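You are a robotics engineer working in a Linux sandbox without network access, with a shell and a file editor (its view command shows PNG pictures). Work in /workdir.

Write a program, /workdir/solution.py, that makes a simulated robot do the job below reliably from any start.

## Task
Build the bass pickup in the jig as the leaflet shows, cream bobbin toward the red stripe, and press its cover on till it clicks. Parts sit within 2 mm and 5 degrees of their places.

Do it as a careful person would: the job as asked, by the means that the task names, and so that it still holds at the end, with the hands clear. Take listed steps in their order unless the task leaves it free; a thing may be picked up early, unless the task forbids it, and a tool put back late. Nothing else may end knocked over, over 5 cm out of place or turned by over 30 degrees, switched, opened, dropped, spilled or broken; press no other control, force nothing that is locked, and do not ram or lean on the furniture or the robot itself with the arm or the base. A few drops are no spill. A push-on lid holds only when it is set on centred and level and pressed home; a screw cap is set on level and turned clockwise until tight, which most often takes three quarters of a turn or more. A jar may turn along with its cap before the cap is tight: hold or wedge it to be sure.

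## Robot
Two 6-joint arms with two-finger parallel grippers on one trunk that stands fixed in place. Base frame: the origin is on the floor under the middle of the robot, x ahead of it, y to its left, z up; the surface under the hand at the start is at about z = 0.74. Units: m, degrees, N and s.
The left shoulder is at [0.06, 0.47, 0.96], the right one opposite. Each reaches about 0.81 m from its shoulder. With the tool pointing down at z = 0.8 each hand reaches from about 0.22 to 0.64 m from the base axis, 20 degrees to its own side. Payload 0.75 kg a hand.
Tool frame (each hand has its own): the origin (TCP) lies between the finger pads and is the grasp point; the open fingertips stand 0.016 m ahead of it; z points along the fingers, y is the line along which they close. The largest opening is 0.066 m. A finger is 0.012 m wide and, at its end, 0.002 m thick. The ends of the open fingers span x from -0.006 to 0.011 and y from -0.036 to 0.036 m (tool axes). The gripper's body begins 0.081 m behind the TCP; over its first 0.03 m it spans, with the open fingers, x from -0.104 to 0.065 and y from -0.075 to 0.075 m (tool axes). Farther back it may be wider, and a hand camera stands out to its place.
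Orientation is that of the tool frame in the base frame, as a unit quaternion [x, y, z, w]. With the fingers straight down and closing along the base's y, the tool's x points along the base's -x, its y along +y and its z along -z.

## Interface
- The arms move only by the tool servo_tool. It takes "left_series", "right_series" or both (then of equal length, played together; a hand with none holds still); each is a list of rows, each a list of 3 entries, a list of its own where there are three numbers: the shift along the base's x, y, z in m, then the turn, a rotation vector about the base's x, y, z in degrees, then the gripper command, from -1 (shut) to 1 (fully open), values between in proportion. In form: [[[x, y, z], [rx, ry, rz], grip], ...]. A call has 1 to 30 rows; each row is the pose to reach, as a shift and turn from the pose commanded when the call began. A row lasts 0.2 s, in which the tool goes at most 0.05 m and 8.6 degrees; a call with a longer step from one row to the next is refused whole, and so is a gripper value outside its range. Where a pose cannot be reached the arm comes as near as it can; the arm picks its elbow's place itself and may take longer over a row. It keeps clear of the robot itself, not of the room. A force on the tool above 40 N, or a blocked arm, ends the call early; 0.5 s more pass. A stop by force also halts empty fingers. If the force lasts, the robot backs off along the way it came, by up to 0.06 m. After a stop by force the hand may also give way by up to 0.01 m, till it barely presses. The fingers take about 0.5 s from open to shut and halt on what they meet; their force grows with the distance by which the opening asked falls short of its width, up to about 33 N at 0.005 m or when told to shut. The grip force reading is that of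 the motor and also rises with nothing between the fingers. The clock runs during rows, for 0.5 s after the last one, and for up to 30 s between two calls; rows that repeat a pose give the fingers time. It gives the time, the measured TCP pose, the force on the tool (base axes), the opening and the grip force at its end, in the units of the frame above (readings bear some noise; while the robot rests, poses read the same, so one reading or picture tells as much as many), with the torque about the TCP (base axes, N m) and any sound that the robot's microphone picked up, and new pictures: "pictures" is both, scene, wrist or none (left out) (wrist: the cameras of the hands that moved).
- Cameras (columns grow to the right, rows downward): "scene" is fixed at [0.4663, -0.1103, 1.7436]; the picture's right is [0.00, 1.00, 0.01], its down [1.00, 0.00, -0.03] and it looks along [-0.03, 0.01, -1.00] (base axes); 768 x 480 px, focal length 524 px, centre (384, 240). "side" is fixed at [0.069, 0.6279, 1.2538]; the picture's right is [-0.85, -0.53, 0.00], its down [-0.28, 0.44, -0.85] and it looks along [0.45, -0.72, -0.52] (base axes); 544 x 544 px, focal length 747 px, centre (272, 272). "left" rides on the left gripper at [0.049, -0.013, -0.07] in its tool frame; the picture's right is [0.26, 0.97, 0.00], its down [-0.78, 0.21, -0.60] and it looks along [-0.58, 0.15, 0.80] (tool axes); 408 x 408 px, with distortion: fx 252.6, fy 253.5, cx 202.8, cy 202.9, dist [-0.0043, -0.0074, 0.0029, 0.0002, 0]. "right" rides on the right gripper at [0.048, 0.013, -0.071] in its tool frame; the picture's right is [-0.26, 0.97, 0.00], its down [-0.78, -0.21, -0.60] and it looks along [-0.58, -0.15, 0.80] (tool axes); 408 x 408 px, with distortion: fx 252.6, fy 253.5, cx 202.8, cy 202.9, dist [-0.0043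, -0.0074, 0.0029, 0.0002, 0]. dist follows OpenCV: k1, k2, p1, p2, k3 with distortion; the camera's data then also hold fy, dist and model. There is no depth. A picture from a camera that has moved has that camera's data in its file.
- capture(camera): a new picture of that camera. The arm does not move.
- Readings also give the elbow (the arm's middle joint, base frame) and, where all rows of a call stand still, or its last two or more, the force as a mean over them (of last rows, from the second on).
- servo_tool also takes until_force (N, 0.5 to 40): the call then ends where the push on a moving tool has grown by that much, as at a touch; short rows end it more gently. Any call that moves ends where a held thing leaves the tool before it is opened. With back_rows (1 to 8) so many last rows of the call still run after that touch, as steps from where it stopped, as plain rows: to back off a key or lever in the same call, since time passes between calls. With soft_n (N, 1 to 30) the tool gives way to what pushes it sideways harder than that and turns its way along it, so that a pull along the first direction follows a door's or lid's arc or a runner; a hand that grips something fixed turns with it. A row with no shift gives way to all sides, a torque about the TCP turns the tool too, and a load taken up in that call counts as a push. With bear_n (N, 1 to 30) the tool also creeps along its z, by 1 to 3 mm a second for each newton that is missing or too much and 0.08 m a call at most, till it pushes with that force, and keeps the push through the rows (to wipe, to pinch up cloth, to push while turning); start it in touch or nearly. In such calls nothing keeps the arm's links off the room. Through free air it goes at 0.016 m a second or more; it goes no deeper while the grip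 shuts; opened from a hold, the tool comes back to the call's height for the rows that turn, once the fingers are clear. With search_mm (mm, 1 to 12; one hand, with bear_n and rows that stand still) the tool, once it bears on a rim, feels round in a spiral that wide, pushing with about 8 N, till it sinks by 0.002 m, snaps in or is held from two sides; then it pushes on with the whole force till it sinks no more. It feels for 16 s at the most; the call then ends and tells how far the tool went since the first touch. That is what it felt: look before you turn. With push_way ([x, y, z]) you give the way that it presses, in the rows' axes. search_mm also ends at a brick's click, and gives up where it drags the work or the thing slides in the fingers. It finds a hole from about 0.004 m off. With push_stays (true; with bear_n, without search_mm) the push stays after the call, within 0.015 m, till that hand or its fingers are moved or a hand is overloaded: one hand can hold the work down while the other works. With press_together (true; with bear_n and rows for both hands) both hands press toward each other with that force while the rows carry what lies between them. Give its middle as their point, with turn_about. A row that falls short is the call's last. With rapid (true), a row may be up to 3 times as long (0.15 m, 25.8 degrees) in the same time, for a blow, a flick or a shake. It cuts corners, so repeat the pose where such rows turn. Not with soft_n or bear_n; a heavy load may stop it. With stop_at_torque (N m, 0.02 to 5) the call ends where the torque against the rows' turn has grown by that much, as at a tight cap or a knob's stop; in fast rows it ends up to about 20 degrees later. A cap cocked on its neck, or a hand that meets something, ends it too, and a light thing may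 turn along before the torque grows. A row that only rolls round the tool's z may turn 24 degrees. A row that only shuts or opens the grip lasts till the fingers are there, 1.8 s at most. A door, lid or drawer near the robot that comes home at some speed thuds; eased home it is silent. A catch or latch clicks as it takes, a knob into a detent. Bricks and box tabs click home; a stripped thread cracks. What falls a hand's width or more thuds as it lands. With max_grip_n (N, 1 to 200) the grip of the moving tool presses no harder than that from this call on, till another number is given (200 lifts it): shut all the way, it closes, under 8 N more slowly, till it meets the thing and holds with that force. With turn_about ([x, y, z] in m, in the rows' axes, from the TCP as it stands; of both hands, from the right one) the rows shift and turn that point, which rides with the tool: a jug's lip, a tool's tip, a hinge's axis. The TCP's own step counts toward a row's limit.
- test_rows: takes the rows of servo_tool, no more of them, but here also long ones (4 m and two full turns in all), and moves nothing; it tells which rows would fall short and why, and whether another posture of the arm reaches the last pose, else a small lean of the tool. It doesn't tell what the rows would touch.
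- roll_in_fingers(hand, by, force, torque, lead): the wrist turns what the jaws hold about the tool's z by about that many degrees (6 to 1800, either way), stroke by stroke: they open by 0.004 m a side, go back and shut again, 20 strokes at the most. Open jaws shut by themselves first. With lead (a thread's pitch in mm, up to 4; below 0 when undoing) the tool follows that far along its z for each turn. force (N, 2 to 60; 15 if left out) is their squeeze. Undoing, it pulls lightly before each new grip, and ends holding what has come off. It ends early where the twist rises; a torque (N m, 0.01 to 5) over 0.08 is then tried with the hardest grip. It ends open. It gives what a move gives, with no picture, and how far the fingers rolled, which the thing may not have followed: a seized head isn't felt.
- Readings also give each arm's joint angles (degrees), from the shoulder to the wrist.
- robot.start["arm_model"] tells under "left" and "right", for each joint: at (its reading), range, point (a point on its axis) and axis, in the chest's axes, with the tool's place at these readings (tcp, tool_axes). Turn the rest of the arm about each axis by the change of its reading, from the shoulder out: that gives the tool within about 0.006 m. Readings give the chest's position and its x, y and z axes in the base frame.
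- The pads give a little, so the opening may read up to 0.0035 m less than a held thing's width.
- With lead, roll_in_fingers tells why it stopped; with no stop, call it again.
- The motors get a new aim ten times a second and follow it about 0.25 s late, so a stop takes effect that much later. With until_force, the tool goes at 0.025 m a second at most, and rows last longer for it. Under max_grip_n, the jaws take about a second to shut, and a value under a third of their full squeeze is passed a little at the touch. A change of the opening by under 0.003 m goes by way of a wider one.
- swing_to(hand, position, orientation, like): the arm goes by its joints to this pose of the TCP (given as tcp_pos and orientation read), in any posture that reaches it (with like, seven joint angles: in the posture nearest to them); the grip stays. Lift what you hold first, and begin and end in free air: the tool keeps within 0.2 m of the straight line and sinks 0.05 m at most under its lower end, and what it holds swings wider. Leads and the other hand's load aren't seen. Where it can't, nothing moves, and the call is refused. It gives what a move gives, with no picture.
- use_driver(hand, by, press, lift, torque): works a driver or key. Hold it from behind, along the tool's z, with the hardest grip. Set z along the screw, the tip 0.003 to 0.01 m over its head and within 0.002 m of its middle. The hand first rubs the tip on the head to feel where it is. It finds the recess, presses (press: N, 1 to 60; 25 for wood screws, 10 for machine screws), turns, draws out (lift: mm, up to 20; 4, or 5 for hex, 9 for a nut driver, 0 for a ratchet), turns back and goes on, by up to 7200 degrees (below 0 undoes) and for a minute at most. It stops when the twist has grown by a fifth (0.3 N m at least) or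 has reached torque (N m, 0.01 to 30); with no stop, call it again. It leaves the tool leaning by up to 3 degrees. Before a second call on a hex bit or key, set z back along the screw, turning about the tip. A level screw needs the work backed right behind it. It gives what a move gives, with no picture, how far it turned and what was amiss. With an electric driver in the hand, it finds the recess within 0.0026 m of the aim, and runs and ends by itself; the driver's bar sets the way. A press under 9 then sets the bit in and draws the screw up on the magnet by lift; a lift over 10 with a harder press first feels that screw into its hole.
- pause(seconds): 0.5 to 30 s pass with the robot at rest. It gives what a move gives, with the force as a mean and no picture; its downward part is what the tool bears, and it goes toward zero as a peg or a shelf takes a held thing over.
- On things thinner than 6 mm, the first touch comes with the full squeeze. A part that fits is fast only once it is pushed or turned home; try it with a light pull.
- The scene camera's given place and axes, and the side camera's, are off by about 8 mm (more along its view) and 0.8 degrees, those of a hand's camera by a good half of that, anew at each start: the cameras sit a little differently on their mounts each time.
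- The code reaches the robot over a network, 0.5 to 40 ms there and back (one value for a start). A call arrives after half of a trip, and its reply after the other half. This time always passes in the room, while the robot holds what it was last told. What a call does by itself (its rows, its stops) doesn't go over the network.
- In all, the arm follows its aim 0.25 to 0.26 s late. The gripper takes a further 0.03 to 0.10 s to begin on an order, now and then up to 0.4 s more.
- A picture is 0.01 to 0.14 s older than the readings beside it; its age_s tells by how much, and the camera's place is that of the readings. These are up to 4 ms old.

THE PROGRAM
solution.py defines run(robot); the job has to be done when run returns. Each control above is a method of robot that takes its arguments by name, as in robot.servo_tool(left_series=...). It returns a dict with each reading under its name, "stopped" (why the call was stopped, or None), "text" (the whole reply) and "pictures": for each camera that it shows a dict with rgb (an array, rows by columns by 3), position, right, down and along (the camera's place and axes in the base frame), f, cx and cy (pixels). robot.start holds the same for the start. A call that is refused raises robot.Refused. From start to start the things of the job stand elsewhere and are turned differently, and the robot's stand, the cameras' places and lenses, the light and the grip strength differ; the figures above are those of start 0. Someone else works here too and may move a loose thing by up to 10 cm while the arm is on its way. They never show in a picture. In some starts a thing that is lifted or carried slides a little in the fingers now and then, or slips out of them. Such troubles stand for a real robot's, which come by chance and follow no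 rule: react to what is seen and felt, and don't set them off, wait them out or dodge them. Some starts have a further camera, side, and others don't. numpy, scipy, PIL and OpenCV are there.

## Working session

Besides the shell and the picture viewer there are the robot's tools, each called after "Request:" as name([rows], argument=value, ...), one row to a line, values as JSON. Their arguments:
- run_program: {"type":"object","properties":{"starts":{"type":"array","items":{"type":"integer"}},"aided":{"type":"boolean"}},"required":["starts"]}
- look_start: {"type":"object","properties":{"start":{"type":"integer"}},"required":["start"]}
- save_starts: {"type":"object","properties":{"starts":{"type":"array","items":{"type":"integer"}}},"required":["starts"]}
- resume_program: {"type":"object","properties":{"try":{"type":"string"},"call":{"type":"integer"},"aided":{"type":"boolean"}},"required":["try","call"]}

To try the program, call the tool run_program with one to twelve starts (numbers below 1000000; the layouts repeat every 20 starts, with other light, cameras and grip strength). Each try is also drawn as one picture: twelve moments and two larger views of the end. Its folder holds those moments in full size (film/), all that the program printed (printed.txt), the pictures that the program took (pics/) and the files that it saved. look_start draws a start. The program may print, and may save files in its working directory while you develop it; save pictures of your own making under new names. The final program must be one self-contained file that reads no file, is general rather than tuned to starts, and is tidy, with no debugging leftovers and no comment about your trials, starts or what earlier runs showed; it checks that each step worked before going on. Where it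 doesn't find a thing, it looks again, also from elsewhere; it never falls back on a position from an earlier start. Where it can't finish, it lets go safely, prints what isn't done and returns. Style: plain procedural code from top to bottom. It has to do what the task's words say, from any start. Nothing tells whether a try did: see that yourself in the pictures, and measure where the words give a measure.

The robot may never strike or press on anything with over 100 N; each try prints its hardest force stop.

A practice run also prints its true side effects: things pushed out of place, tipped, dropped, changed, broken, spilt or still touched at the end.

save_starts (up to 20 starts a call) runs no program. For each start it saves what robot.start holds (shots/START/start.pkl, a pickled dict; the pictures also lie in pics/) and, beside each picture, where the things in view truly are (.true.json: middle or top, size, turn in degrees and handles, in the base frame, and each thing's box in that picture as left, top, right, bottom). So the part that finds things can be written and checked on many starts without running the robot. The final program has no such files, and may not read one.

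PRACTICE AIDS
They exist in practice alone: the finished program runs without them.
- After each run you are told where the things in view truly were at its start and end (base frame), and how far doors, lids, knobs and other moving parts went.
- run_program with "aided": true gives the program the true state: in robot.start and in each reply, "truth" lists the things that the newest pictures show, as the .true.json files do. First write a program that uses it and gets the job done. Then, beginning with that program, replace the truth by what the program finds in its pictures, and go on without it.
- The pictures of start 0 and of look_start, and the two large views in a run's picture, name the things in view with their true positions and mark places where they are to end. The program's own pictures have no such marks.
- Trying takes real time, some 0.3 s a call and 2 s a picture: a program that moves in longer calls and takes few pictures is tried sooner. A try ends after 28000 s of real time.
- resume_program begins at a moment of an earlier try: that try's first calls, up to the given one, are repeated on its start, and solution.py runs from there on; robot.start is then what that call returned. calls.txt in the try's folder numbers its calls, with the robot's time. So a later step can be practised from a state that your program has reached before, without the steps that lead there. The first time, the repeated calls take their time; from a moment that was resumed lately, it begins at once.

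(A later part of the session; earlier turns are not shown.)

```bash
cd /workdir && cat src/f_motion.py src/h_plan.py
```

```text
# ---------------------------------------------------------------- moving the arms

cell = SimpleNamespace()

DOWN = spin(1, 180)
TIP = np.array([3.5, 0.0, 15.9])
WIDE = 66.0
TRAVEL_HEIGHT = TABLE + 85
CHEST_FRONT = 175.0

# A joint rests while its command leads it by REST_LEAD, give or take its SLACK.
REST_LEAD = np.array([0.0, -1.15, -0.4, 0.0, 0.0, 0.0])
SLACK = np.array([0.14, 1.15, 0.55, 0.16, 0.29, 0.22])


class Trouble(Exception):
    """A step went wrong."""


class Lost(Trouble):
    """A thing has to be looked for anew."""


def make_arm(hand):
    mount = {"right": (48.0, 12.8, -70.7, -25.63, -33.39, 100.81), "left": (48.0, -12.7, -71.6, -31.12, -23.96, 72.44)}
    return SimpleNamespace(hand=hand, mount=from_six(mount[hand]), offsets=np.zeros(6), base=np.zeros(3),
                           bias=np.zeros(6), opening=WIDE, command=None, in_step=False, parked=False,
                           held=None, hold=None, span=None)


def true_pose(arm, joints):
    return shift(*arm.base) @ link_frames(arm.hand, joints + arm.offsets)[-1]


def read_joints(arm, tool):
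    """What the joints read when the tool truly is at this pose."""
    return joints_for(arm.hand, shift(*-arm.base) @ tool) - arm.offsets


def tip_of(tool):
    return apply(tool, TIP)


def tip_gap(goal, tool):
    return gap(goal @ shift(*TIP), tool @ shift(*TIP))


def tip_slopes(hand, joints):
    """How the fingertips shift and turn for a degree of each joint."""
    frames = link_frames(hand, joints)
    axes = [frame[:3, axis] for frame, axis in zip(frames, JOINT_AXES)]
    return np.array([np.r_[np.radians(np.cross(axis, tip_of(frames[-1]) - frame[:3, 3])), axis]
                     for frame, axis in zip(frames, axes)]).T


def damped_solve(slopes, error, weights, damping):
    slopes, error = slopes * np.array(weights)[:, None], error * weights
    return np.linalg.solve(slopes.T @ slopes + np.eye(6) * damping, slopes.T @ error)


def note_reply(reply):
    """Keeps a reply, and the joint angles that best agree with its coarse angles and its noisy tool pose."""
    cell.reply = reply
    cell.clicked |= any("heard" in line and ("snap" in line or "click" in line) for line in reply["text"].splitlines())
    for hand, arm in cell.arms.items():
        read = shift(*np.array(reply[hand + "_tcp_pos"]) * 1000)
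        read[:3, :3] = Rotation.from_quat(reply[hand + "_orientation"]).as_matrix()
        coarse = mirrored(hand, np.delete(reply[hand + "_joint angles"], 2))
        error = tip_gap(read, link_frames(hand, coarse)[-1])
        arm.joints = coarse + damped_solve(tip_slopes(hand, coarse), error, np.ones(6), 5)
        arm.tool = true_pose(arm, arm.joints)
        arm.width = reply[hand + "_width"] * 1000
    dbg_reply(reply)  #DBG


def lose_step(arm):
    """The robot's own command is no longer known: take it to be where the arm would rest."""
    arm.command, arm.in_step = link_frames(arm.hand, arm.joints + REST_LEAD)[-1], False


def play(arm, poses, **options):
    """Commands these poses (as the motors count), with rows between where a step is too long."""
    rows = [arm.command]
    for pose in poses:
        last, way = rows[-1], gap(pose, rows[-1])
        count = int(max(norm(way[:3]) / 48, norm(way[3:]) / 8.3)) + 1
        rows += [moved(last, way * (i + 1) / count) for i in range(count)]
    for first in range(1, len(rows), 20):
        ways = [gap(row, arm.command) for row in rows[first:first + 20]]
        series = [[(way[:3] / 1000).tolist(), way[3:].tolist(), float(arm.opening / 33 - 1)] for way in ways]
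        arm.command = rows[first:first + 20][-1]
        try:
            note_reply(cell.robot.servo_tool(**{arm.hand + "_series": series}, **options))
        except cell.robot.Refused as refusal:
            lose_step(arm)
            raise Trouble(f"a move of the {arm.hand} arm was refused") from refusal
        if cell.reply["stopped"] or "out of reach" in cell.reply["text"]:
            lose_step(arm)
            raise Trouble(f"the {arm.hand} arm {(cell.reply['stopped'] or 'fell short').split(';')[0]}")


def set_opening(arm, opening, **options):
    arm.opening = min(opening, WIDE)
    play(arm, [arm.command], **options)


def regain_step(arm):
    """An absolute move, in free air, after which the robot's command is known again."""
    try:
        note_reply(cell.robot.swing_to(hand=arm.hand, position=(arm.command[:3, 3] / 1000).tolist(),
                                       orientation=Rotation.from_matrix(arm.command[:3, :3]).as_quat().tolist(),
                                       like=list(cell.reply[arm.hand + "_joint angles"])))
        arm.in_step = True
    except cell.robot.Refused:
        arm.in_step = False
        dbg_print("swing refused")  #DBG


def glide(arm, stops, pace=40.0):
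    """Goes through true tool poses without feedback, each joint led by its slack."""
    poses, joints, height = [], arm.joints, tip_of(arm.tool)[2]
    arm.bias *= 0.5
    for stop in stops:
        way = read_joints(arm, stop) - joints
        span = gap(stop, true_pose(arm, joints))
        count = int(max(norm(span[:3]) / pace, norm(span[3:]) / 7, abs(way).max() / 9)) + 1
        lead = REST_LEAD + arm.bias + SLACK * np.clip(way / 0.2, -1, 1)
        for share in np.arange(1, count + 1) / count:
            between = joints + share * way
            dip = height + share * (tip_of(stop)[2] - height) - tip_of(true_pose(arm, between))[2]
            poses.append(shift(z=max(dip, 0)) @ link_frames(arm.hand, between + lead)[-1])
        joints, height = joints + way, tip_of(stop)[2]
    dbg_glide(arm, stops)  #DBG
    play(arm, poses)


def drawn_back(tool, distance):
    """The pose moved as nearly upward as can be without sweeping the pads sideways."""
    way = (0, 0, 1) - tool[:3, 1] * tool[2, 1]
    return shift(*way / norm(way) * distance) @ tool


def raised(tool, height=TRAVEL_HEIGHT):
    return shift(z=max(height - tip_of(tool)[2], 0)) @ tool


def hand_points(arm):
    """Points on a hand and on what it holds, in the tool's frame."""
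    load = apply(arm.hold, box_corners(0, 0, *arm.held.shape.size)) if arm.held else finger_points(WIDE)
    return np.vstack([BODY, TIP, load])


def route(arm, stops):
    """The poses that the tool passes on its way through these stops."""
    joints = [arm.joints] + [read_joints(arm, stop) for stop in stops]
    return [true_pose(arm, between) for ends in zip(joints, joints[1:]) for between in np.linspace(*ends, 20)]


def detour(arm, goal):
    """Stops that take the hand up and back round the leaflet, if the way to a goal would come near it."""
    def rooms(way):
        return np.array([leaflet_room(true_pose(arm, joints), hand_points(arm)) for joints in way])

    way = np.linspace(*(read_joints(arm, raised(tool, TABLE + 40)) for tool in (arm.tool, goal)), 30)
    enough = min(20, *rooms(way[[0, -1]])) - 2
    tight = np.flatnonzero(rooms(way) < enough)
    if not len(tight):
        return []
    way = folded = way[tight[0] - 1:tight[-1] + 2]
    while rooms(folded).min() < enough and folded[:, 1].min() > 0:
        folded = folded + (0, -2, 2, 0, 0, 0)
    dbg_print("detour", tight[[0, -1]], rooms(way).min().round(), (folded - way)[0, 2])  #DBG
    return [true_pose(arm, joints) for joints in (way[0], folded[0], folded[-1], way[-1])]


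def carrying_height(arm, stops):
    """The fingertips' height at which the hand and its load clear all that is on the way, the base plate's pegs too."""
    points = np.array([apply(tool, hand_points(arm)) - (0, 0, tip_of(tool)[2]) for tool in route(arm, stops)])
    others = [thing for thing in cell.things if thing is not arm.held]
    pegs = heights_at(points, [thing for thing in others if thing.kind == "base plate"], 35) + 10
    return TABLE + 15 + (np.maximum(heights_at(points, others, 35), pegs.clip(20)) - points[..., 2]).max()


def travel(arm, goal):
    """Up, across and down to a pose, with the other arm out of the way."""
    for other in cell.arms.values():
        if other is not arm:
            park(other)
    arm.parked = False
    cross(arm, goal)


def cross(arm, goal):
    between = detour(arm, goal)
    height = carrying_height(arm, between + [goal]) if arm.held else TRAVEL_HEIGHT
    stops = [raised(arm.tool, height)] if tip_of(arm.tool)[2] < height - 3 else []
    if not arm.in_step:
        glide(arm, stops)
        regain_step(arm)
        stops = []
    stops += [raised(stop, height) for stop in between]
    if tip_of(goal)[2] < height - 3:
        stops.append(raised(goal, height))
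    glide(arm, [stop for stop in stops for _ in range(2)] + [goal])


def park(arm):
    if not arm.parked:
        side = SIDE[arm.hand]
        cross(arm, flat(255, -400 * side, TABLE + 240, 0) @ DOWN)
        arm.parked = True


def tip_error(arm, goal):
    return tip_gap(goal, arm.tool)


def steer(arm, goal, bear=None):
    """One step of feedback toward a true tool pose. With bear, the shoulder's command leads by that much instead.

    The large joints stick too much for small corrections, so the wrist makes those.
    """
    step, error = read_joints(arm, goal) - arm.joints, tip_error(arm, goal)
    if abs(step).max() < 2:
        stuck = abs(step[:3]) < (0.2, 0, 0.25 / np.sin(np.radians(arm.joints[2] - 5) / 2))
        stuck[1] = stuck[2] and bear is None and abs(error[2]) < 0.8
        step = 0.7 * damped_solve(tip_slopes(arm.hand, arm.joints + arm.offsets), error,
                                  (1, 1, 0.3, 0.5, 0.5, 0.7), 0.01 + np.r_[stuck * (30, 1e4, 1e4), 0, 0, 0])
    lead = REST_LEAD + arm.bias + SLACK * (0.7, 1, 1, 0.7, 0.7, 0.7) * np.clip(step / 0.15, -1, 1) + step
    if bear is not None:
        lead[1] = bear
    before = arm.joints
    play(arm, [link_frames(arm.hand, before + lead)[-1]])
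    lag = np.clip(before + step - arm.joints, -0.3, 0.3) * (1, 2 * (bear is None), 1, 1, 1, 1)
    arm.bias = np.clip(arm.bias + 0.3 * lag, -1.0, 1.0)
    dbg_steer(arm, goal, step, lead, before)  #DBG


def height_over(arm, goal):
    return -tip_error(arm, goal)[2]


def miss_of(arm, goal, half_length):
    """How far aside the fingertips, or the ends of their load, would be if the shoulder alone lowered them to the goal."""
    error, swing = tip_error(arm, goal), tip_slopes(arm.hand, arm.joints + arm.offsets)[:, 1]
    error = error - swing * error[2] / swing[2]
    return np.hypot(norm(error[:2]), np.radians(error[5]) * half_length)


def settle(arm, goal, within, heights, half_length=10.0, tries=14):
    """Steers in free air till the fingertips are lined up with the goal, and between two heights over it."""
    for _ in range(tries):
        level = heights[0] < height_over(arm, goal) < heights[1] and norm(tip_error(arm, goal)[3:5]) < 0.8 + within
        if level and miss_of(arm, goal, half_length) < within:
            return True
        swing = tip_slopes(arm.hand, arm.joints + arm.offsets)[:3, 1]
        steer(arm, shift(*swing / swing[2] * np.mean(heights)) @ goal, REST_LEAD[1] if level else None)
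    return False


def lower(arm, goal, bear=0.6):
    """Lets the fingertips sink to the goal's height or till they rest on something. Gives the height that is left."""
    lead = -0.35
    while height_over(arm, goal) > 0 and lead < bear + 0.2:
        height = height_over(arm, goal)
        steer(arm, shift(z=max(height - 1.5, 0)) @ goal, min(lead, bear))
        lead += 0.25 if height - height_over(arm, goal) < 0.4 else 0.01
    return height_over(arm, goal)


def ease_off(arm):
    """Stops bearing down, and stays in place."""
    steer(arm, arm.tool, REST_LEAD[1])


def wiggle(arm, frame):
    """Rubs the held thing lightly to and fro in the plane of a frame, so that it can drop into its place."""
    slopes, poses = tip_slopes(arm.hand, arm.joints + arm.offsets), []
    for i in range(1, 19):
        way = frame[:3, :3] @ (1.8 * np.sin(np.radians(20 * i)), 0.9 * np.sin(np.radians(80 * i)), 0)
        step = damped_solve(slopes, np.r_[way, 0, 0, 0.5 * np.sin(np.radians(50 * i))],
                            (1, 1, 0, 0, 0, 1), (1e4, 1e4, 1e4, 0.01, 0.01, 0.01))
        lead = REST_LEAD + arm.bias + step + 1.4 * SLACK * np.clip(step / 0.2, -1, 1)
        lead[1] = 0.25
        poses.append(link_frames(arm.hand, arm.joints + lead)[-1])
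    play(arm, poses)


# ---------------------------------------------------------------- choosing grasps

BODY = np.array([(x, y, z) for x in np.linspace(-108, 70, 10) for y in np.linspace(-78, 78, 9) for z in (-76, -130)]
                + [(x, y, z) for x, z in ((68, -55), (82, -75)) for y in (-38, -19, 0, 19, 38)] + [(0, 0, -HAND)])
FINGER = np.array([(3.5 + across * (5 + 0.28 * back) - 0.08 * back, y, 15.9 - back) for across in (-1, -0.5, 0, 0.5, 1)
                   for back in (0, 3, 6, 10, 15, 20, 27, 35, 45, 60) for y in (0.1 * back, 2 + 0.43 * back)])
LEEWAY = 9.0
LOOK_HEIGHT = 40.0


def finger_points(opening):
    return np.vstack([(FINGER + (0, opening / 2, 0)) * (1, side, 1) for side in (1, -1)])


def leaflet_room(tool, points):
    """The least distance of points on a tool from the leaflet, and from the wall that it leans on."""
    x, y, z = apply(inv(cell.leaflet) @ tool, points).T
    return np.minimum(np.maximum(0.58 * z - 0.81 * x, abs(y) - LEAFLET_WIDTH / 2 - 5), 185 - x).min()


def room(tool, opening, thing):
    """The least distance from the hand to all that it must not touch."""
    fingers, body = apply(tool, finger_points(opening)), apply(tool, BODY) - (0, 0, 3)
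    within_sides = np.minimum(body[:, 1] - cell.sides[0], cell.sides[1] + 120 - body[:, 1]) + 30
    beside = np.maximum(body[:, 2] - TABLE - 70, within_sides)
    least = min(leaflet_room(np.eye(4), np.vstack([fingers, body])) - 2, body[:, 2].min() - TABLE, beside.min())
    if fingers[:, 2].min() < TABLE - 2.5:
        return 0.0
    points = np.vstack([fingers, body[body[:, 2] < TABLE + 60]])
    for other in cell.things:
        if other is not thing and other.state in ("loose", "fixed") and norm(gap(other.pose, tool)[:2]) < 300:
            for x, y, length, width, height in other.shape.solids:
                local = apply(inv(other.pose), points) - (x, y, 0)
                least = min(least, np.maximum(np.max(abs(local[:, :2]) - (length / 2, width / 2), 1),
                                              local[:, 2] - height + 3).min())
    return least


def make_grasp(thing, turn, lean, cost=0.0, along=0.0, roll=0.0):
    """A way to hold a thing: the tool's pose in its frame, the span between the fingers and how wide they open.

    Lean lifts the camera over the thing. Roll is about its length, and needs an approach from farther back.
    """
    _, width, top = thing.shape.size
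    height = (top / 2 + 0.5 if roll else thing.shape.grip_height) + 5 * abs(np.sin(np.radians(lean)))
    pose = spin(2, turn) @ shift(along, 0, height) @ spin(0, roll) @ spin(1, lean) @ DOWN @ shift(*-TIP)
    return SimpleNamespace(pose=pose, span=width, opening=width + LEEWAY, cost=cost, passing=False,
                           depth=top / 2 + 7 if roll else top - thing.shape.grip_height)


def varied(grasp, cost, **changes):
    return SimpleNamespace(**{**vars(grasp), "cost": grasp.cost + cost, **changes})


def passing(grasp, span, offset=shift()):
    """A grasp that only serves to take a thing to a resting place."""
    return varied(grasp, 5, pose=offset @ grasp.pose, span=span, opening=span + LEEWAY, passing=True)


def grasps_of(thing):
    """All the ways to hold a thing. After trouble, chance has a say, and the fingers may go into tighter gaps."""
    length = thing.shape.size[0]
    if thing.shape.round:
        grasps = [make_grasp(thing, turn, lean, abs(lean - 10) / 15 + abs(along), along)
                  for turn in range(0, 360, 15) for lean in (-15, 0, 10, 20, 27, 33, 38) for along in (0, -2.8, 2.8)]
    elif is_lying(thing):
        grasps = [make_grasp(thing, turn, lean, max(lean / 30, -lean / 9) + abs(along) / 8, along) for turn in (0, 180)
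                  for lean in (-42, -20, 0, 15, 27, 38) for along in ((0,) if "pole" in thing.kind else (0, -20, 20))]
    else:
        best = {"base plate": 0, "spacer": 3, "ferrite bar": 3, "cover": 7}.get(thing.kind, 12)
        grasps = [make_grasp(thing, turn, lean, abs(lean - best) / (6 + best) + abs(along) / 8 + abs(roll) / 2, along, roll)
                  for turn in (0, 180) for lean in (-20, -10, 0, 3, 7, 12, 18, 24, 29, 34) for along in (0, -10, 10, -20, 20)
                  for roll in ((0, -10, 10, -19, 19) if "bobbin" in thing.kind else (0,))]
    if thing.kind == "cover":
        grasps += [passing(grasp, 4.4, shift(y=y)) for grasp in grasps for y in (-22, 22)]
    if thing.shape is LYING["spacer"]:
        slanted = [make_grasp(thing, turn, 0, roll=roll) for turn in (0, 180) for roll in (-43, 43)]
        grasps += [varied(grasp, 0, pose=grasp.pose @ shift(z=3.5), span=5.2) for grasp in slanted]
    if is_lying(thing) and "pole" in thing.kind:
        grasps += [passing(make_grasp(thing, turn, lean, abs(along), along), length)
                   for turn in (90, 270) for lean in (-25, 0, 20, 35) for along in (0, -2.5, 2.5, -4.5, 4.5)]
    if not thing.shape.round:
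        grasps += [passing(make_grasp(thing, turn, lean, 10 * abs(share), share * length), thing.shape.size[1])
                   for turn in (0, 180) for lean in (-20, 0, 20, 34) for share in (-0.33, 0.33, -0.44, 0.44)]
    if cell.troubles:
        grasps += [varied(grasp, 6, opening=grasp.span + 3) for grasp in grasps]
    return [varied(grasp, cell.chance.uniform(0, 1.5 * max(cell.troubles - 1, 0))) for grasp in grasps]


def grasp_cost(arm, thing, pose, grasp):
    tool = pose @ grasp.pose
    cost = strain(arm.hand, tool)
    if cost < np.inf:
        clear = min(room(tool, grasp.opening, thing), leaflet_room(shift(z=LOOK_HEIGHT) @ tool, finger_points(WIDE)) - 4)
        cost = max(cost, strain(arm.hand, raised(tool))) + 6 / clear if clear > 1 else np.inf
    return cost


def rack_places():
    """Places across the rack's rails, where a slanted finger can reach under a strip."""
    return [rack.pose @ flat(x, 0, RAIL_TOP, 90) for rack in things_of("rack") for x in range(-75, 76, 25)]


def either_way(thing, pose):
    return [pose @ spin(2, turn) for turn in range(0, 360, 15 if thing.shape.round else 180)]


def pickups(thing, pose):
    """The ways to pick a thing up at a pose, the cheapest first, each as (cost, arm, grasp)."""
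    ways = [(grasp.cost + grasp_cost(arm, thing, pose, grasp), arm, grasp)
            for grasp in grasps_of(thing) for arm in cell.arms.values()]
    return sorted((way for way in ways if way[0] < np.inf), key=lambda way: way[0])


def best_carry(thing, ways, ends):
    """The cheapest of these pickups that can take a thing to one of the ends: (cost, arm, grasp, end)."""
    best = (np.inf, None, None, None)
    for cost, arm, grasp in ways:
        for end in ends if cost < best[0] else []:
            if cost + strain(arm.hand, end @ grasp.pose) < best[0]:
                best = min(best, (cost + grasp_cost(arm, thing, end, grasp), arm, grasp, end), key=lambda way: way[0])
    return best


def free_room(thing, spots, yaw):
    """How much free table there would be around a thing at each of these spots."""
    length, width, _ = thing.shape.size
    rim = np.array([(x, y, 0) for x in np.linspace(-length / 2, length / 2, 9) for y in (-width / 2, 0, width / 2)])
    points = spots[:, None] + apply(spin(2, yaw), rim)[:, :2]
    margins = [points[..., 0] - cell.front - 25, points[..., 1] - cell.sides[0] - 10, cell.sides[1] - 10 - points[..., 1],
               outside(points, cell.leaflet, 100, 0, 200, LEAFLET_WIDTH)]
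    margins += [outside(points, other.pose, 0, 0, *other.shape.size[:2]) for other in cell.things if other is not thing]
    return np.min(margins, (0, 2))


def resting_places(thing, count):
    """Unlike free places on the table, first those that are roomy and that both arms reach."""
    spots = MAP[30:130:5, ::5][cell.ground[30:130:5, ::5]]
    farthest = np.max([norm(spots - shoulder(hand)[:2], axis=1) for hand in SIDE], 0)
    places = [(40 / min(clear, 45) + np.clip(far - 560, 0, 150) / 25, *spot, yaw)
              for yaw in ((0,) if thing.shape.round else range(0, 180, 30))
              for spot, far, clear in zip(spots, farthest, free_room(thing, spots, yaw)) if clear > 8]
    chosen = []
    for _, *place in sorted(places):
        if len(chosen) < count and all(norm(np.subtract(place, other)) > 25 for other in chosen):
            chosen.append(place)
    return [flat(x, y, TABLE, yaw) for x, y, yaw in chosen]


def plan_carry(thing, ends):
    """The next carry toward one of the ends, straight there or to a resting place: (arm, grasp, where to, whether final)."""
    ways = pickups(thing, thing.pose)
    best = (*best_carry(thing, [way for way in ways if not way[2].passing], ends), True)
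    places = rack_places() if thing.shape is LYING["spacer"] else resting_places(thing, 40)
    for i, place in enumerate(places if ways and best[0] > max(12, ways[0][0] + 6) else []):
        if i < 5 or best[0] == np.inf:
            cost, *way = best_carry(thing, ways, either_way(thing, place))
            if cost + 5 < best[0]:
                cost += 5 + best_carry(thing, [way for way in pickups(thing, place) if not way[2].passing], ends)[0]
                best = min(best, (cost, *way, False), key=lambda way: way[0])
    if best[0] == np.inf:
        raise Lost(f"no hand can get at the {thing.kind}")
    dbg_print("plan", thing.kind, round(best[0], 1), best[1].hand, to_six(best[2].pose @ DOWN).round(), to_six(best[3]).round(), best[4])  #DBG
    return best[1:]
```

```bash
cd /workdir && cat src/g_look.py src/a_geom.py src/b_arm.py
```

```text
# ---------------------------------------------------------------- looking and calibrating

COUNTS = {"jig": 1, "holder": 1, "cover": 1, "rack": 1, "base plate": 1, "cream bobbin": 1, "spacer": 2,
          "ferrite bar": 1, "black bobbin": 1, "silver pole": 5, "gold pole": 5}
OVERVIEW_POSTURES = ((40, 25, 85, -40, 80, -90), (20, 35, 65, 10, 110, -5), (0, 35, 70, 25, 105, 20),
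                     (30, 40, 55, 35, 100, 40), (20, 40, 55, 40, 75, 75), (25, 10, 105, 40, 55, 85))


def things_of(kind):
    return [thing for thing in cell.things if thing.kind == kind]


def shapes_of(kind):
    return [shapes[kind] for shapes in (SHAPES, LYING) if kind in shapes]


def is_lying(thing):
    return thing.shape is not SHAPES[thing.kind]


def hull_of(thing):
    return apply(thing.pose, box_corners(0, 0, *thing.shape.size))


def heights_at(points, things, margin=0.0):
    """The height over the table of the tallest of these things within a margin of each point."""
    heights = np.zeros(points.shape[:-1])
    for thing in things:
        for *outline, height in thing.shape.solids:
            near = outside(points[..., :2], thing.pose, *outline) < margin
            heights[near] = np.maximum(heights[near], thing.pose[2, 3] + height - TABLE)
    return heights


def posed(view):
    """The view from where the calibration puts it, with the fingers masked."""
    arm = view.arm
    view.pose, view.hidden = true_pose(arm, view.joints) @ arm.mount, 0 * view.hidden
    return behind(view, [apply(inv(arm.mount), hull) for hull in finger_hulls(view.width)])


def hand_view(arm):
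    """A picture by the hand's camera, taken once the arm is at rest."""
    note_reply(cell.robot.pause(seconds=0.5))
    view = make_view(cell.robot.capture(camera=arm.hand)["pictures"][arm.hand])
    dbg_count()  #DBG
    view.arm, view.joints, view.width = arm, arm.joints, arm.width
    return posed(view)


def strain(hand, tool):
    """How awkward a tool pose is for an arm; infinite where it can't be reached, or meets the robot's chest."""
    if tool[2, 2] > -0.6:
        return np.inf
    joints = read_joints(cell.arms[hand], tool)
    if (joints < JOINT_LOW).any() or (joints > JOINT_HIGH).any() or apply(tool, BODY)[:, 0].min() < CHEST_FRONT:
        return np.inf
    excess = np.maximum((SIDE[hand] * joints[0] - 65, joints[1] - 60, 50 - joints[2], 30 - joints[4]), 0)
    return excess ** 2 @ (1 / 8, 1 / 4, 1 / 150, 1 / 100)


def floors_for(kind, anywhere):
    """A map of the heights at which a thing of this kind may rest, -1 where it can't or where others look like it."""
    floors, small = np.where(cell.ground, 0, -1), SHAPES[kind].round
    for thing in sorted(cell.things, key=lambda thing: hull_of(thing)[:, 2].max()):
        distance = outside(MAP, thing.pose, 0, 0, *thing.shape.size[:2])
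        if thing.kind == "rack":
            floors[distance < (3 if small or anywhere else 8)] = 6 if small else RAIL_TOP
        elif anywhere and thing.state != "loose" and not thing.shape.round:
            floors[distance < 3] = -1 if kind == "rack" else 2 * round((hull_of(thing)[:, 2].max() - TABLE) / 2)
        elif small or not anywhere or thing.kind == "cover":
            floors[distance < (3 if small else 8)] = -1
    if small:
        ridges = heights_at(MAP, things_of("jig") + things_of("rack") + cell.built, 3)
        floors[ridges > cv2.erode(ridges, cv2.getStructuringElement(cv2.MORPH_ELLIPSE, (9, 9))) + 1] = -1
    return floors


def vantages(arm, point, distance):
    """Reachable tool poses from which the hand's camera looks at a point, the steepest first."""
    poses = []
    for lean in (35, 20, 5):
        for yaw in range(-120, 121, 20):
            tool = spin(2, yaw) @ spin(1, lean) @ DOWN
            tool = shift(*point - apply(tool @ arm.mount, (0, -0.2 * distance, distance))) @ tool
            if strain(arm.hand, tool) < 2 and tip_of(tool)[2] > TRAVEL_HEIGHT and leaflet_room(tool, hand_points(arm)) > 25:
                poses.append(tool)
    return poses


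def survey(view_sets, kinds, anywhere=False, around=None):
    """Finds anew the loose things of these kinds, or only those around a point.

    The views of a set agree well enough to be blended.
    """
    close = around is not None
    centre, radius = (around[:2], 40) if close else ((0, 0), np.inf)
    cell.things = [thing for thing in cell.things
                   if thing.state != "loose" or thing.kind not in kinds or norm(thing.pose[:2, 3] - centre) > radius]
    for kind in (kind for kind in kinds if len(things_of(kind)) < COUNTS[kind]):
        floors, spot = floors_for(kind, anywhere), spot_poles if SHAPES[kind].round else spot_parts
        floors[norm(MAP - centre, axis=2) > radius + 8] = -1
        spotted = [thing for views in view_sets for floor in np.unique(floors[floors >= 0])
                   for shape in shapes_of(kind)[:1 + (anywhere or "pole" in kind)] if floor < JIG_TOP + 4 or not shape.round
                   for thing in spot(views, kind, shape, floor, floors == floor) if thing.score > (0.5 if close else 0.35)]
        for thing in spotted:
            thing.score -= 0.1 * sum(shape is thing.shape and norm(place - thing.pose[:3, 3]) < 12
                                     for shape, place in cell.misses)
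        dbg_spotted(spotted)  #DBG
        for thing in sorted(spotted, key=lambda thing: -thing.score):
            alone = all(outside(thing.pose[:2, 3], other.pose, 0, 0, *other.shape.size[:2])
                        > (9 if other.state == "loose" else 4) for other in things_of(kind))
            if alone and len(things_of(kind)) < COUNTS[kind]:
                thing.sure = close or "pole" not in kind or (thing.shape.round and thing.score > 0.8)
                cell.things.append(thing)
    dbg_survey(view_sets, kinds)  #DBG


def look_closer(thing):
    """Looks at a doubtful thing from three sides, and finds anew what is there."""
    point, eyes, views = thing.pose[:3, 3], [], []
    arm = min(cell.arms.values(), key=lambda arm: norm(point - shoulder(arm.hand)))
    tools, arm.opening = vantages(arm, point, 190) or vantages(arm, point, 280), WIDE
    for _ in tools[:3]:
        travel(arm, max(tools, key=lambda tool: min((norm(gap(tool @ arm.mount, eye)[:3]) for eye in eyes), default=0)))
        views.append(hand_view(arm))
        eyes.append(views[-1].pose)
    survey([views] if views else [], [thing.kind], anywhere=True, around=point)
    if not any(other.shape is thing.shape and norm(other.pose[:3, 3] - point) < 12 for other in cell.things):
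        cell.misses.append((thing.shape, point))


def overviews():
    """Views of the whole table by both hands. After trouble they are taken from somewhat other places."""
    views = []
    for arm in sorted(cell.arms.values(), key=lambda arm: arm.parked):
        arm.opening = WIDE
        for joints in OVERVIEW_POSTURES:
            joints = joints + min(cell.troubles, 1) * cell.chance.uniform(-1, 1, 6) * (4, 0, 0, 4, 4, 15)
            travel(arm, link_frames(arm.hand, mirrored(arm.hand, joints))[-1])
            views.append(hand_view(arm))
    return views


def find_fingers(arm, views):
    """Sets the camera's place on the hand by the open fingers' outline."""
    fingers, mounts = finger_shape(WIDE), []
    for view in views:
        view.hidden[:] = 0
        guesses = [sweep(view, fingers, inv(arm.mount) @ shift(z=z), 12) for z in (-10, -5, 0, 5, 10)]
        match = max((fit(view, fingers, guess, (6, 6, 6, 0.6, 0.6, 0.6), (10, 6, 4, 2.5)) for guess in guesses),
                    key=lambda match: match.found)
        dbg_fit("fingers", view, [(fingers, match.pose)], match)  #DBG
        if match.share > 0.6:
            mounts.append(to_six(inv(match.pose)))
    if not mounts:
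        raise Trouble(f"the {arm.hand} hand's camera doesn't show the fingers")
    arm.mount = from_six(np.median(mounts, 0))


def sight_marks(views, marks, radius):
    """Each mark that a view shows well, as (view, mark, its pose in the camera's frame, the root of its weight).

    The holder also matches fairly when one hole off, and the jig's faint edges tell little from afar.
    """
    sightings = []
    for view in map(posed, views):
        for mark in marks:
            guess = inv(view.pose) @ mark.pose
            distance = norm(guess[:3, 3])
            if in_sight(view, pixels(view, apply(guess, mark.shape.edges[:, :3]))).mean() < 0.6 or distance > 430:
                continue
            guess = sweep(view, mark.shape, guess, radius, np.linspace(-radius, radius, 7) / 6)
            match = max((fit(view, mark.shape, guess @ shift(HOLDER_PITCH * i), (20, 20, 20, 6, 6, 6), (8, 6, 4, 3, 2.5, 2))
                         for i in ((0, -1, 1) if mark.kind == "holder" else (0,))), key=merit)
            dbg_fit("cal", view, [(mark.shape, match.pose)], match)  #DBG
            if match.share > 0.72 and match.found > 75:
                spread = match.spread * (25 if mark.kind == "jig" and distance > 250 else 1)
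                spread += np.diag(np.square([0.2, 0.2, 0.2, 0.05, 0.05, 0.05]))
                sightings.append((view, mark, match.pose, np.linalg.cholesky(inv(spread)).T))
    return sightings


def solve_calibration(sightings, marks):
    """Fits both arms' joint offsets, and the marks' places, to all that the hands' cameras saw of the marks."""
    arms = list(cell.arms.values())
    places = [flat(*mark.pose[:2, 3], TABLE, yaw_of(mark.pose)) for mark in marks]
    doubt = np.r_[[0.7, 0.4, 0.4, 3, 3, 3, 7, 4, 3] * len(arms), [30, 30, 5] * len(marks)]

    def misses(values):
        for arm, own in zip(arms, values[:18].reshape(2, 9)):
            arm.offsets, arm.base = own[:6], own[6:]
        for mark, place, (x, y, yaw) in zip(marks, places, values[18:].reshape(-1, 3)):
            mark.pose = place @ flat(x, y, 0, yaw)
        return np.concatenate([values / doubt] + [
            root @ to_six(inv(true_pose(view.arm, view.joints) @ view.arm.mount @ seen) @ mark.pose)
            for view, mark, seen, root in sightings])

    values = np.zeros(len(doubt))
    for loss in ("soft_l1", "cauchy"):
        values = least_squares(misses, values, loss=loss, f_scale=3.0, x_scale=doubt, ftol=1e-4).x
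    misses(values)
    for arm in arms:
        arm.tool = true_pose(arm, arm.joints)


def close_views(arm, marks, views):
    """Views of the marks from postures as unlike as can be."""
    used, taken = [view.joints for view in views if view.arm is arm], []
    for mark in marks * 2:
        poses = vantages(arm, mark.pose[:3, 3], 190) or vantages(arm, mark.pose[:3, 3], 280)
        if poses:
            novelty = [norm((joints_for(arm.hand, tool) - used) * (1, 2, 1, 1, 1.5, 0.4), axis=1).min() for tool in poses]
            travel(arm, poses[np.argmax(novelty)])
            used.append(arm.joints)
            taken.append(hand_view(arm))
    return taken


def calibrate():
    """Calibrates both arms on the large things that lie flat on the table. Gives the views that it took."""
    views = overviews()
    for arm in cell.arms.values():
        find_fingers(arm, [view for view in views if view.arm is arm])
    survey([[posed(view)] for view in views], ("jig", "holder", "cover"))
    marks = list(cell.things)
    if not things_of("jig"):
        raise Trouble("the jig isn't in sight")
    solve_calibration(sight_marks(views, marks, 55), marks)
    spot_surroundings([posed(view) for view in views])
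    for arm in sorted(cell.arms.values(), key=lambda arm: arm.parked):
        views += close_views(arm, marks, views)
    for radius in (35, 10):
        sightings = sight_marks(views, marks, radius)
        solve_calibration(sightings, marks)
    dbg_cal(sightings, marks)  #DBG
    left, right = ([mark.kind for view, mark, *_ in sightings if view.arm is arm] for arm in cell.arms.values())
    if min(len(left), len(right)) < 3 or not set(left) & set(right):
        raise Trouble("the arms couldn't be calibrated")
    for mark in things_of("jig") + things_of("holder"):
        mark.state = "fixed"
    return [posed(view) for view in views]


"""Builds the bass pickup in its jig and presses the cover on.

The hand cameras find the things and measure them, by fitting edge models. The same models calibrate
the arms, whose readings are off by some degrees. Lengths are in mm and angles in degrees, except at
the robot's interface. A pose is a 4 x 4 matrix; a thing's origin is the middle of its underside.
"""
from types import SimpleNamespace

import cv2
import numpy as np
from scipy.optimize import least_squares, linprog
from scipy.spatial.transform import Rotation

inv = np.linalg.inv
norm = np.linalg.norm


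# ---------------------------------------------------------------- poses

def shift(x=0.0, y=0.0, z=0.0):
    M = np.eye(4)
    M[:3, 3] = x, y, z
    return M


def spin(axis, angle):
    """Turn about the x (0), y (1) or z (2) axis."""
    M = np.eye(4)
    a, b = (axis + 1) % 3, (axis + 2) % 3
    M[a, a] = M[b, b] = np.cos(np.radians(angle))
    M[b, a] = np.sin(np.radians(angle))
    M[a, b] = -M[b, a]
    return M


def flat(x, y, z, yaw=0.0):
    return shift(x, y, z) @ spin(2, yaw)


def yaw_of(M):
    return np.degrees(np.arctan2(M[1, 0], M[0, 0]))


def tilt_of(M):
    return np.degrees(np.arccos(np.clip(M[2, 2], -1, 1)))


def from_six(six):
    M = shift(*six[:3])
    M[:3, :3] = cv2.Rodrigues(np.radians(np.asarray(six[3:6], float)))[0]
    return M


def to_six(M):
    return np.r_[M[:3, 3], Rotation.from_matrix(M[:3, :3]).as_rotvec(degrees=True)]


def gap(goal, now):
    """Shift and turn, in base axes, that lead from one pose to another."""
    return np.r_[goal[:3, 3] - now[:3, 3], to_six(goal @ inv(now))[3:]]


def moved(M, six):
    """The pose shifted, and turned about its own origin, in base axes."""
    return shift(*M[:3, 3]) @ from_six(six) @ shift(*-M[:3, 3]) @ M


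def apply(M, points):
    return np.asarray(points) @ M[:3, :3].T + M[:3, 3]


# ---------------------------------------------------------------- the arms' geometry

SIDE = {"right": 1, "left": -1}
UPPER_ARM, ELBOW_BEND, FOREARM, HAND = 305.85, 11.227, 300.0, 199.7
JOINT_AXES = (2, 1, 1, 2, 1, 2)
LINKS = (shift(), shift(59.55, 0, 300), shift(z=FOREARM), shift(), shift(), shift(z=HAND))
JOINT_LOW = np.array([-170, -100, 27, -170, 12, -171])
JOINT_HIGH = np.array([170, 67, 170, 170, 122, 171])


def shoulder(hand):
    return np.array([60.0, -470.0 * SIDE[hand], 960.0])


def mirrored(hand, joints):
    return np.multiply(joints, (SIDE[hand], 1, 1, SIDE[hand], 1, SIDE[hand]))


def link_frames(hand, joints):
    """The frame after each joint and, last, the tool's. Joints turn the same way in both arms."""
    frames, M = [], shift(*shoulder(hand))
    for axis, angle, link in zip(JOINT_AXES, joints, LINKS):
        frames.append(M @ spin(axis, angle))
        M = frames[-1] @ link
    return frames + [M]


def joints_for(hand, tool):
    """Joint angles for a tool pose; beyond reach the elbow comes out straight."""
    wrist = tool[:3, 3] - HAND * tool[:3, 2] - shoulder(hand)
    span = min(norm(wrist), UPPER_ARM + FOREARM - 1e-6)
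    heading = np.degrees(np.arctan2(wrist[1], wrist[0]))
    bend = np.degrees(np.arccos((span ** 2 - UPPER_ARM ** 2 - FOREARM ** 2) / (2 * UPPER_ARM * FOREARM)))
    lean = np.degrees(np.arccos(wrist[2] / norm(wrist))
                      - np.arccos((span ** 2 + UPPER_ARM ** 2 - FOREARM ** 2) / (2 * UPPER_ARM * span)))
    M = spin(1, -lean - bend) @ spin(2, -heading) @ tool
    rolls = np.degrees([np.arctan2(M[1, 2], M[0, 2]), np.arctan2(M[2, 1], -M[2, 0])])
    return np.array([heading, lean - ELBOW_BEND, bend + ELBOW_BEND, rolls[0], tilt_of(M), rolls[1]])
```

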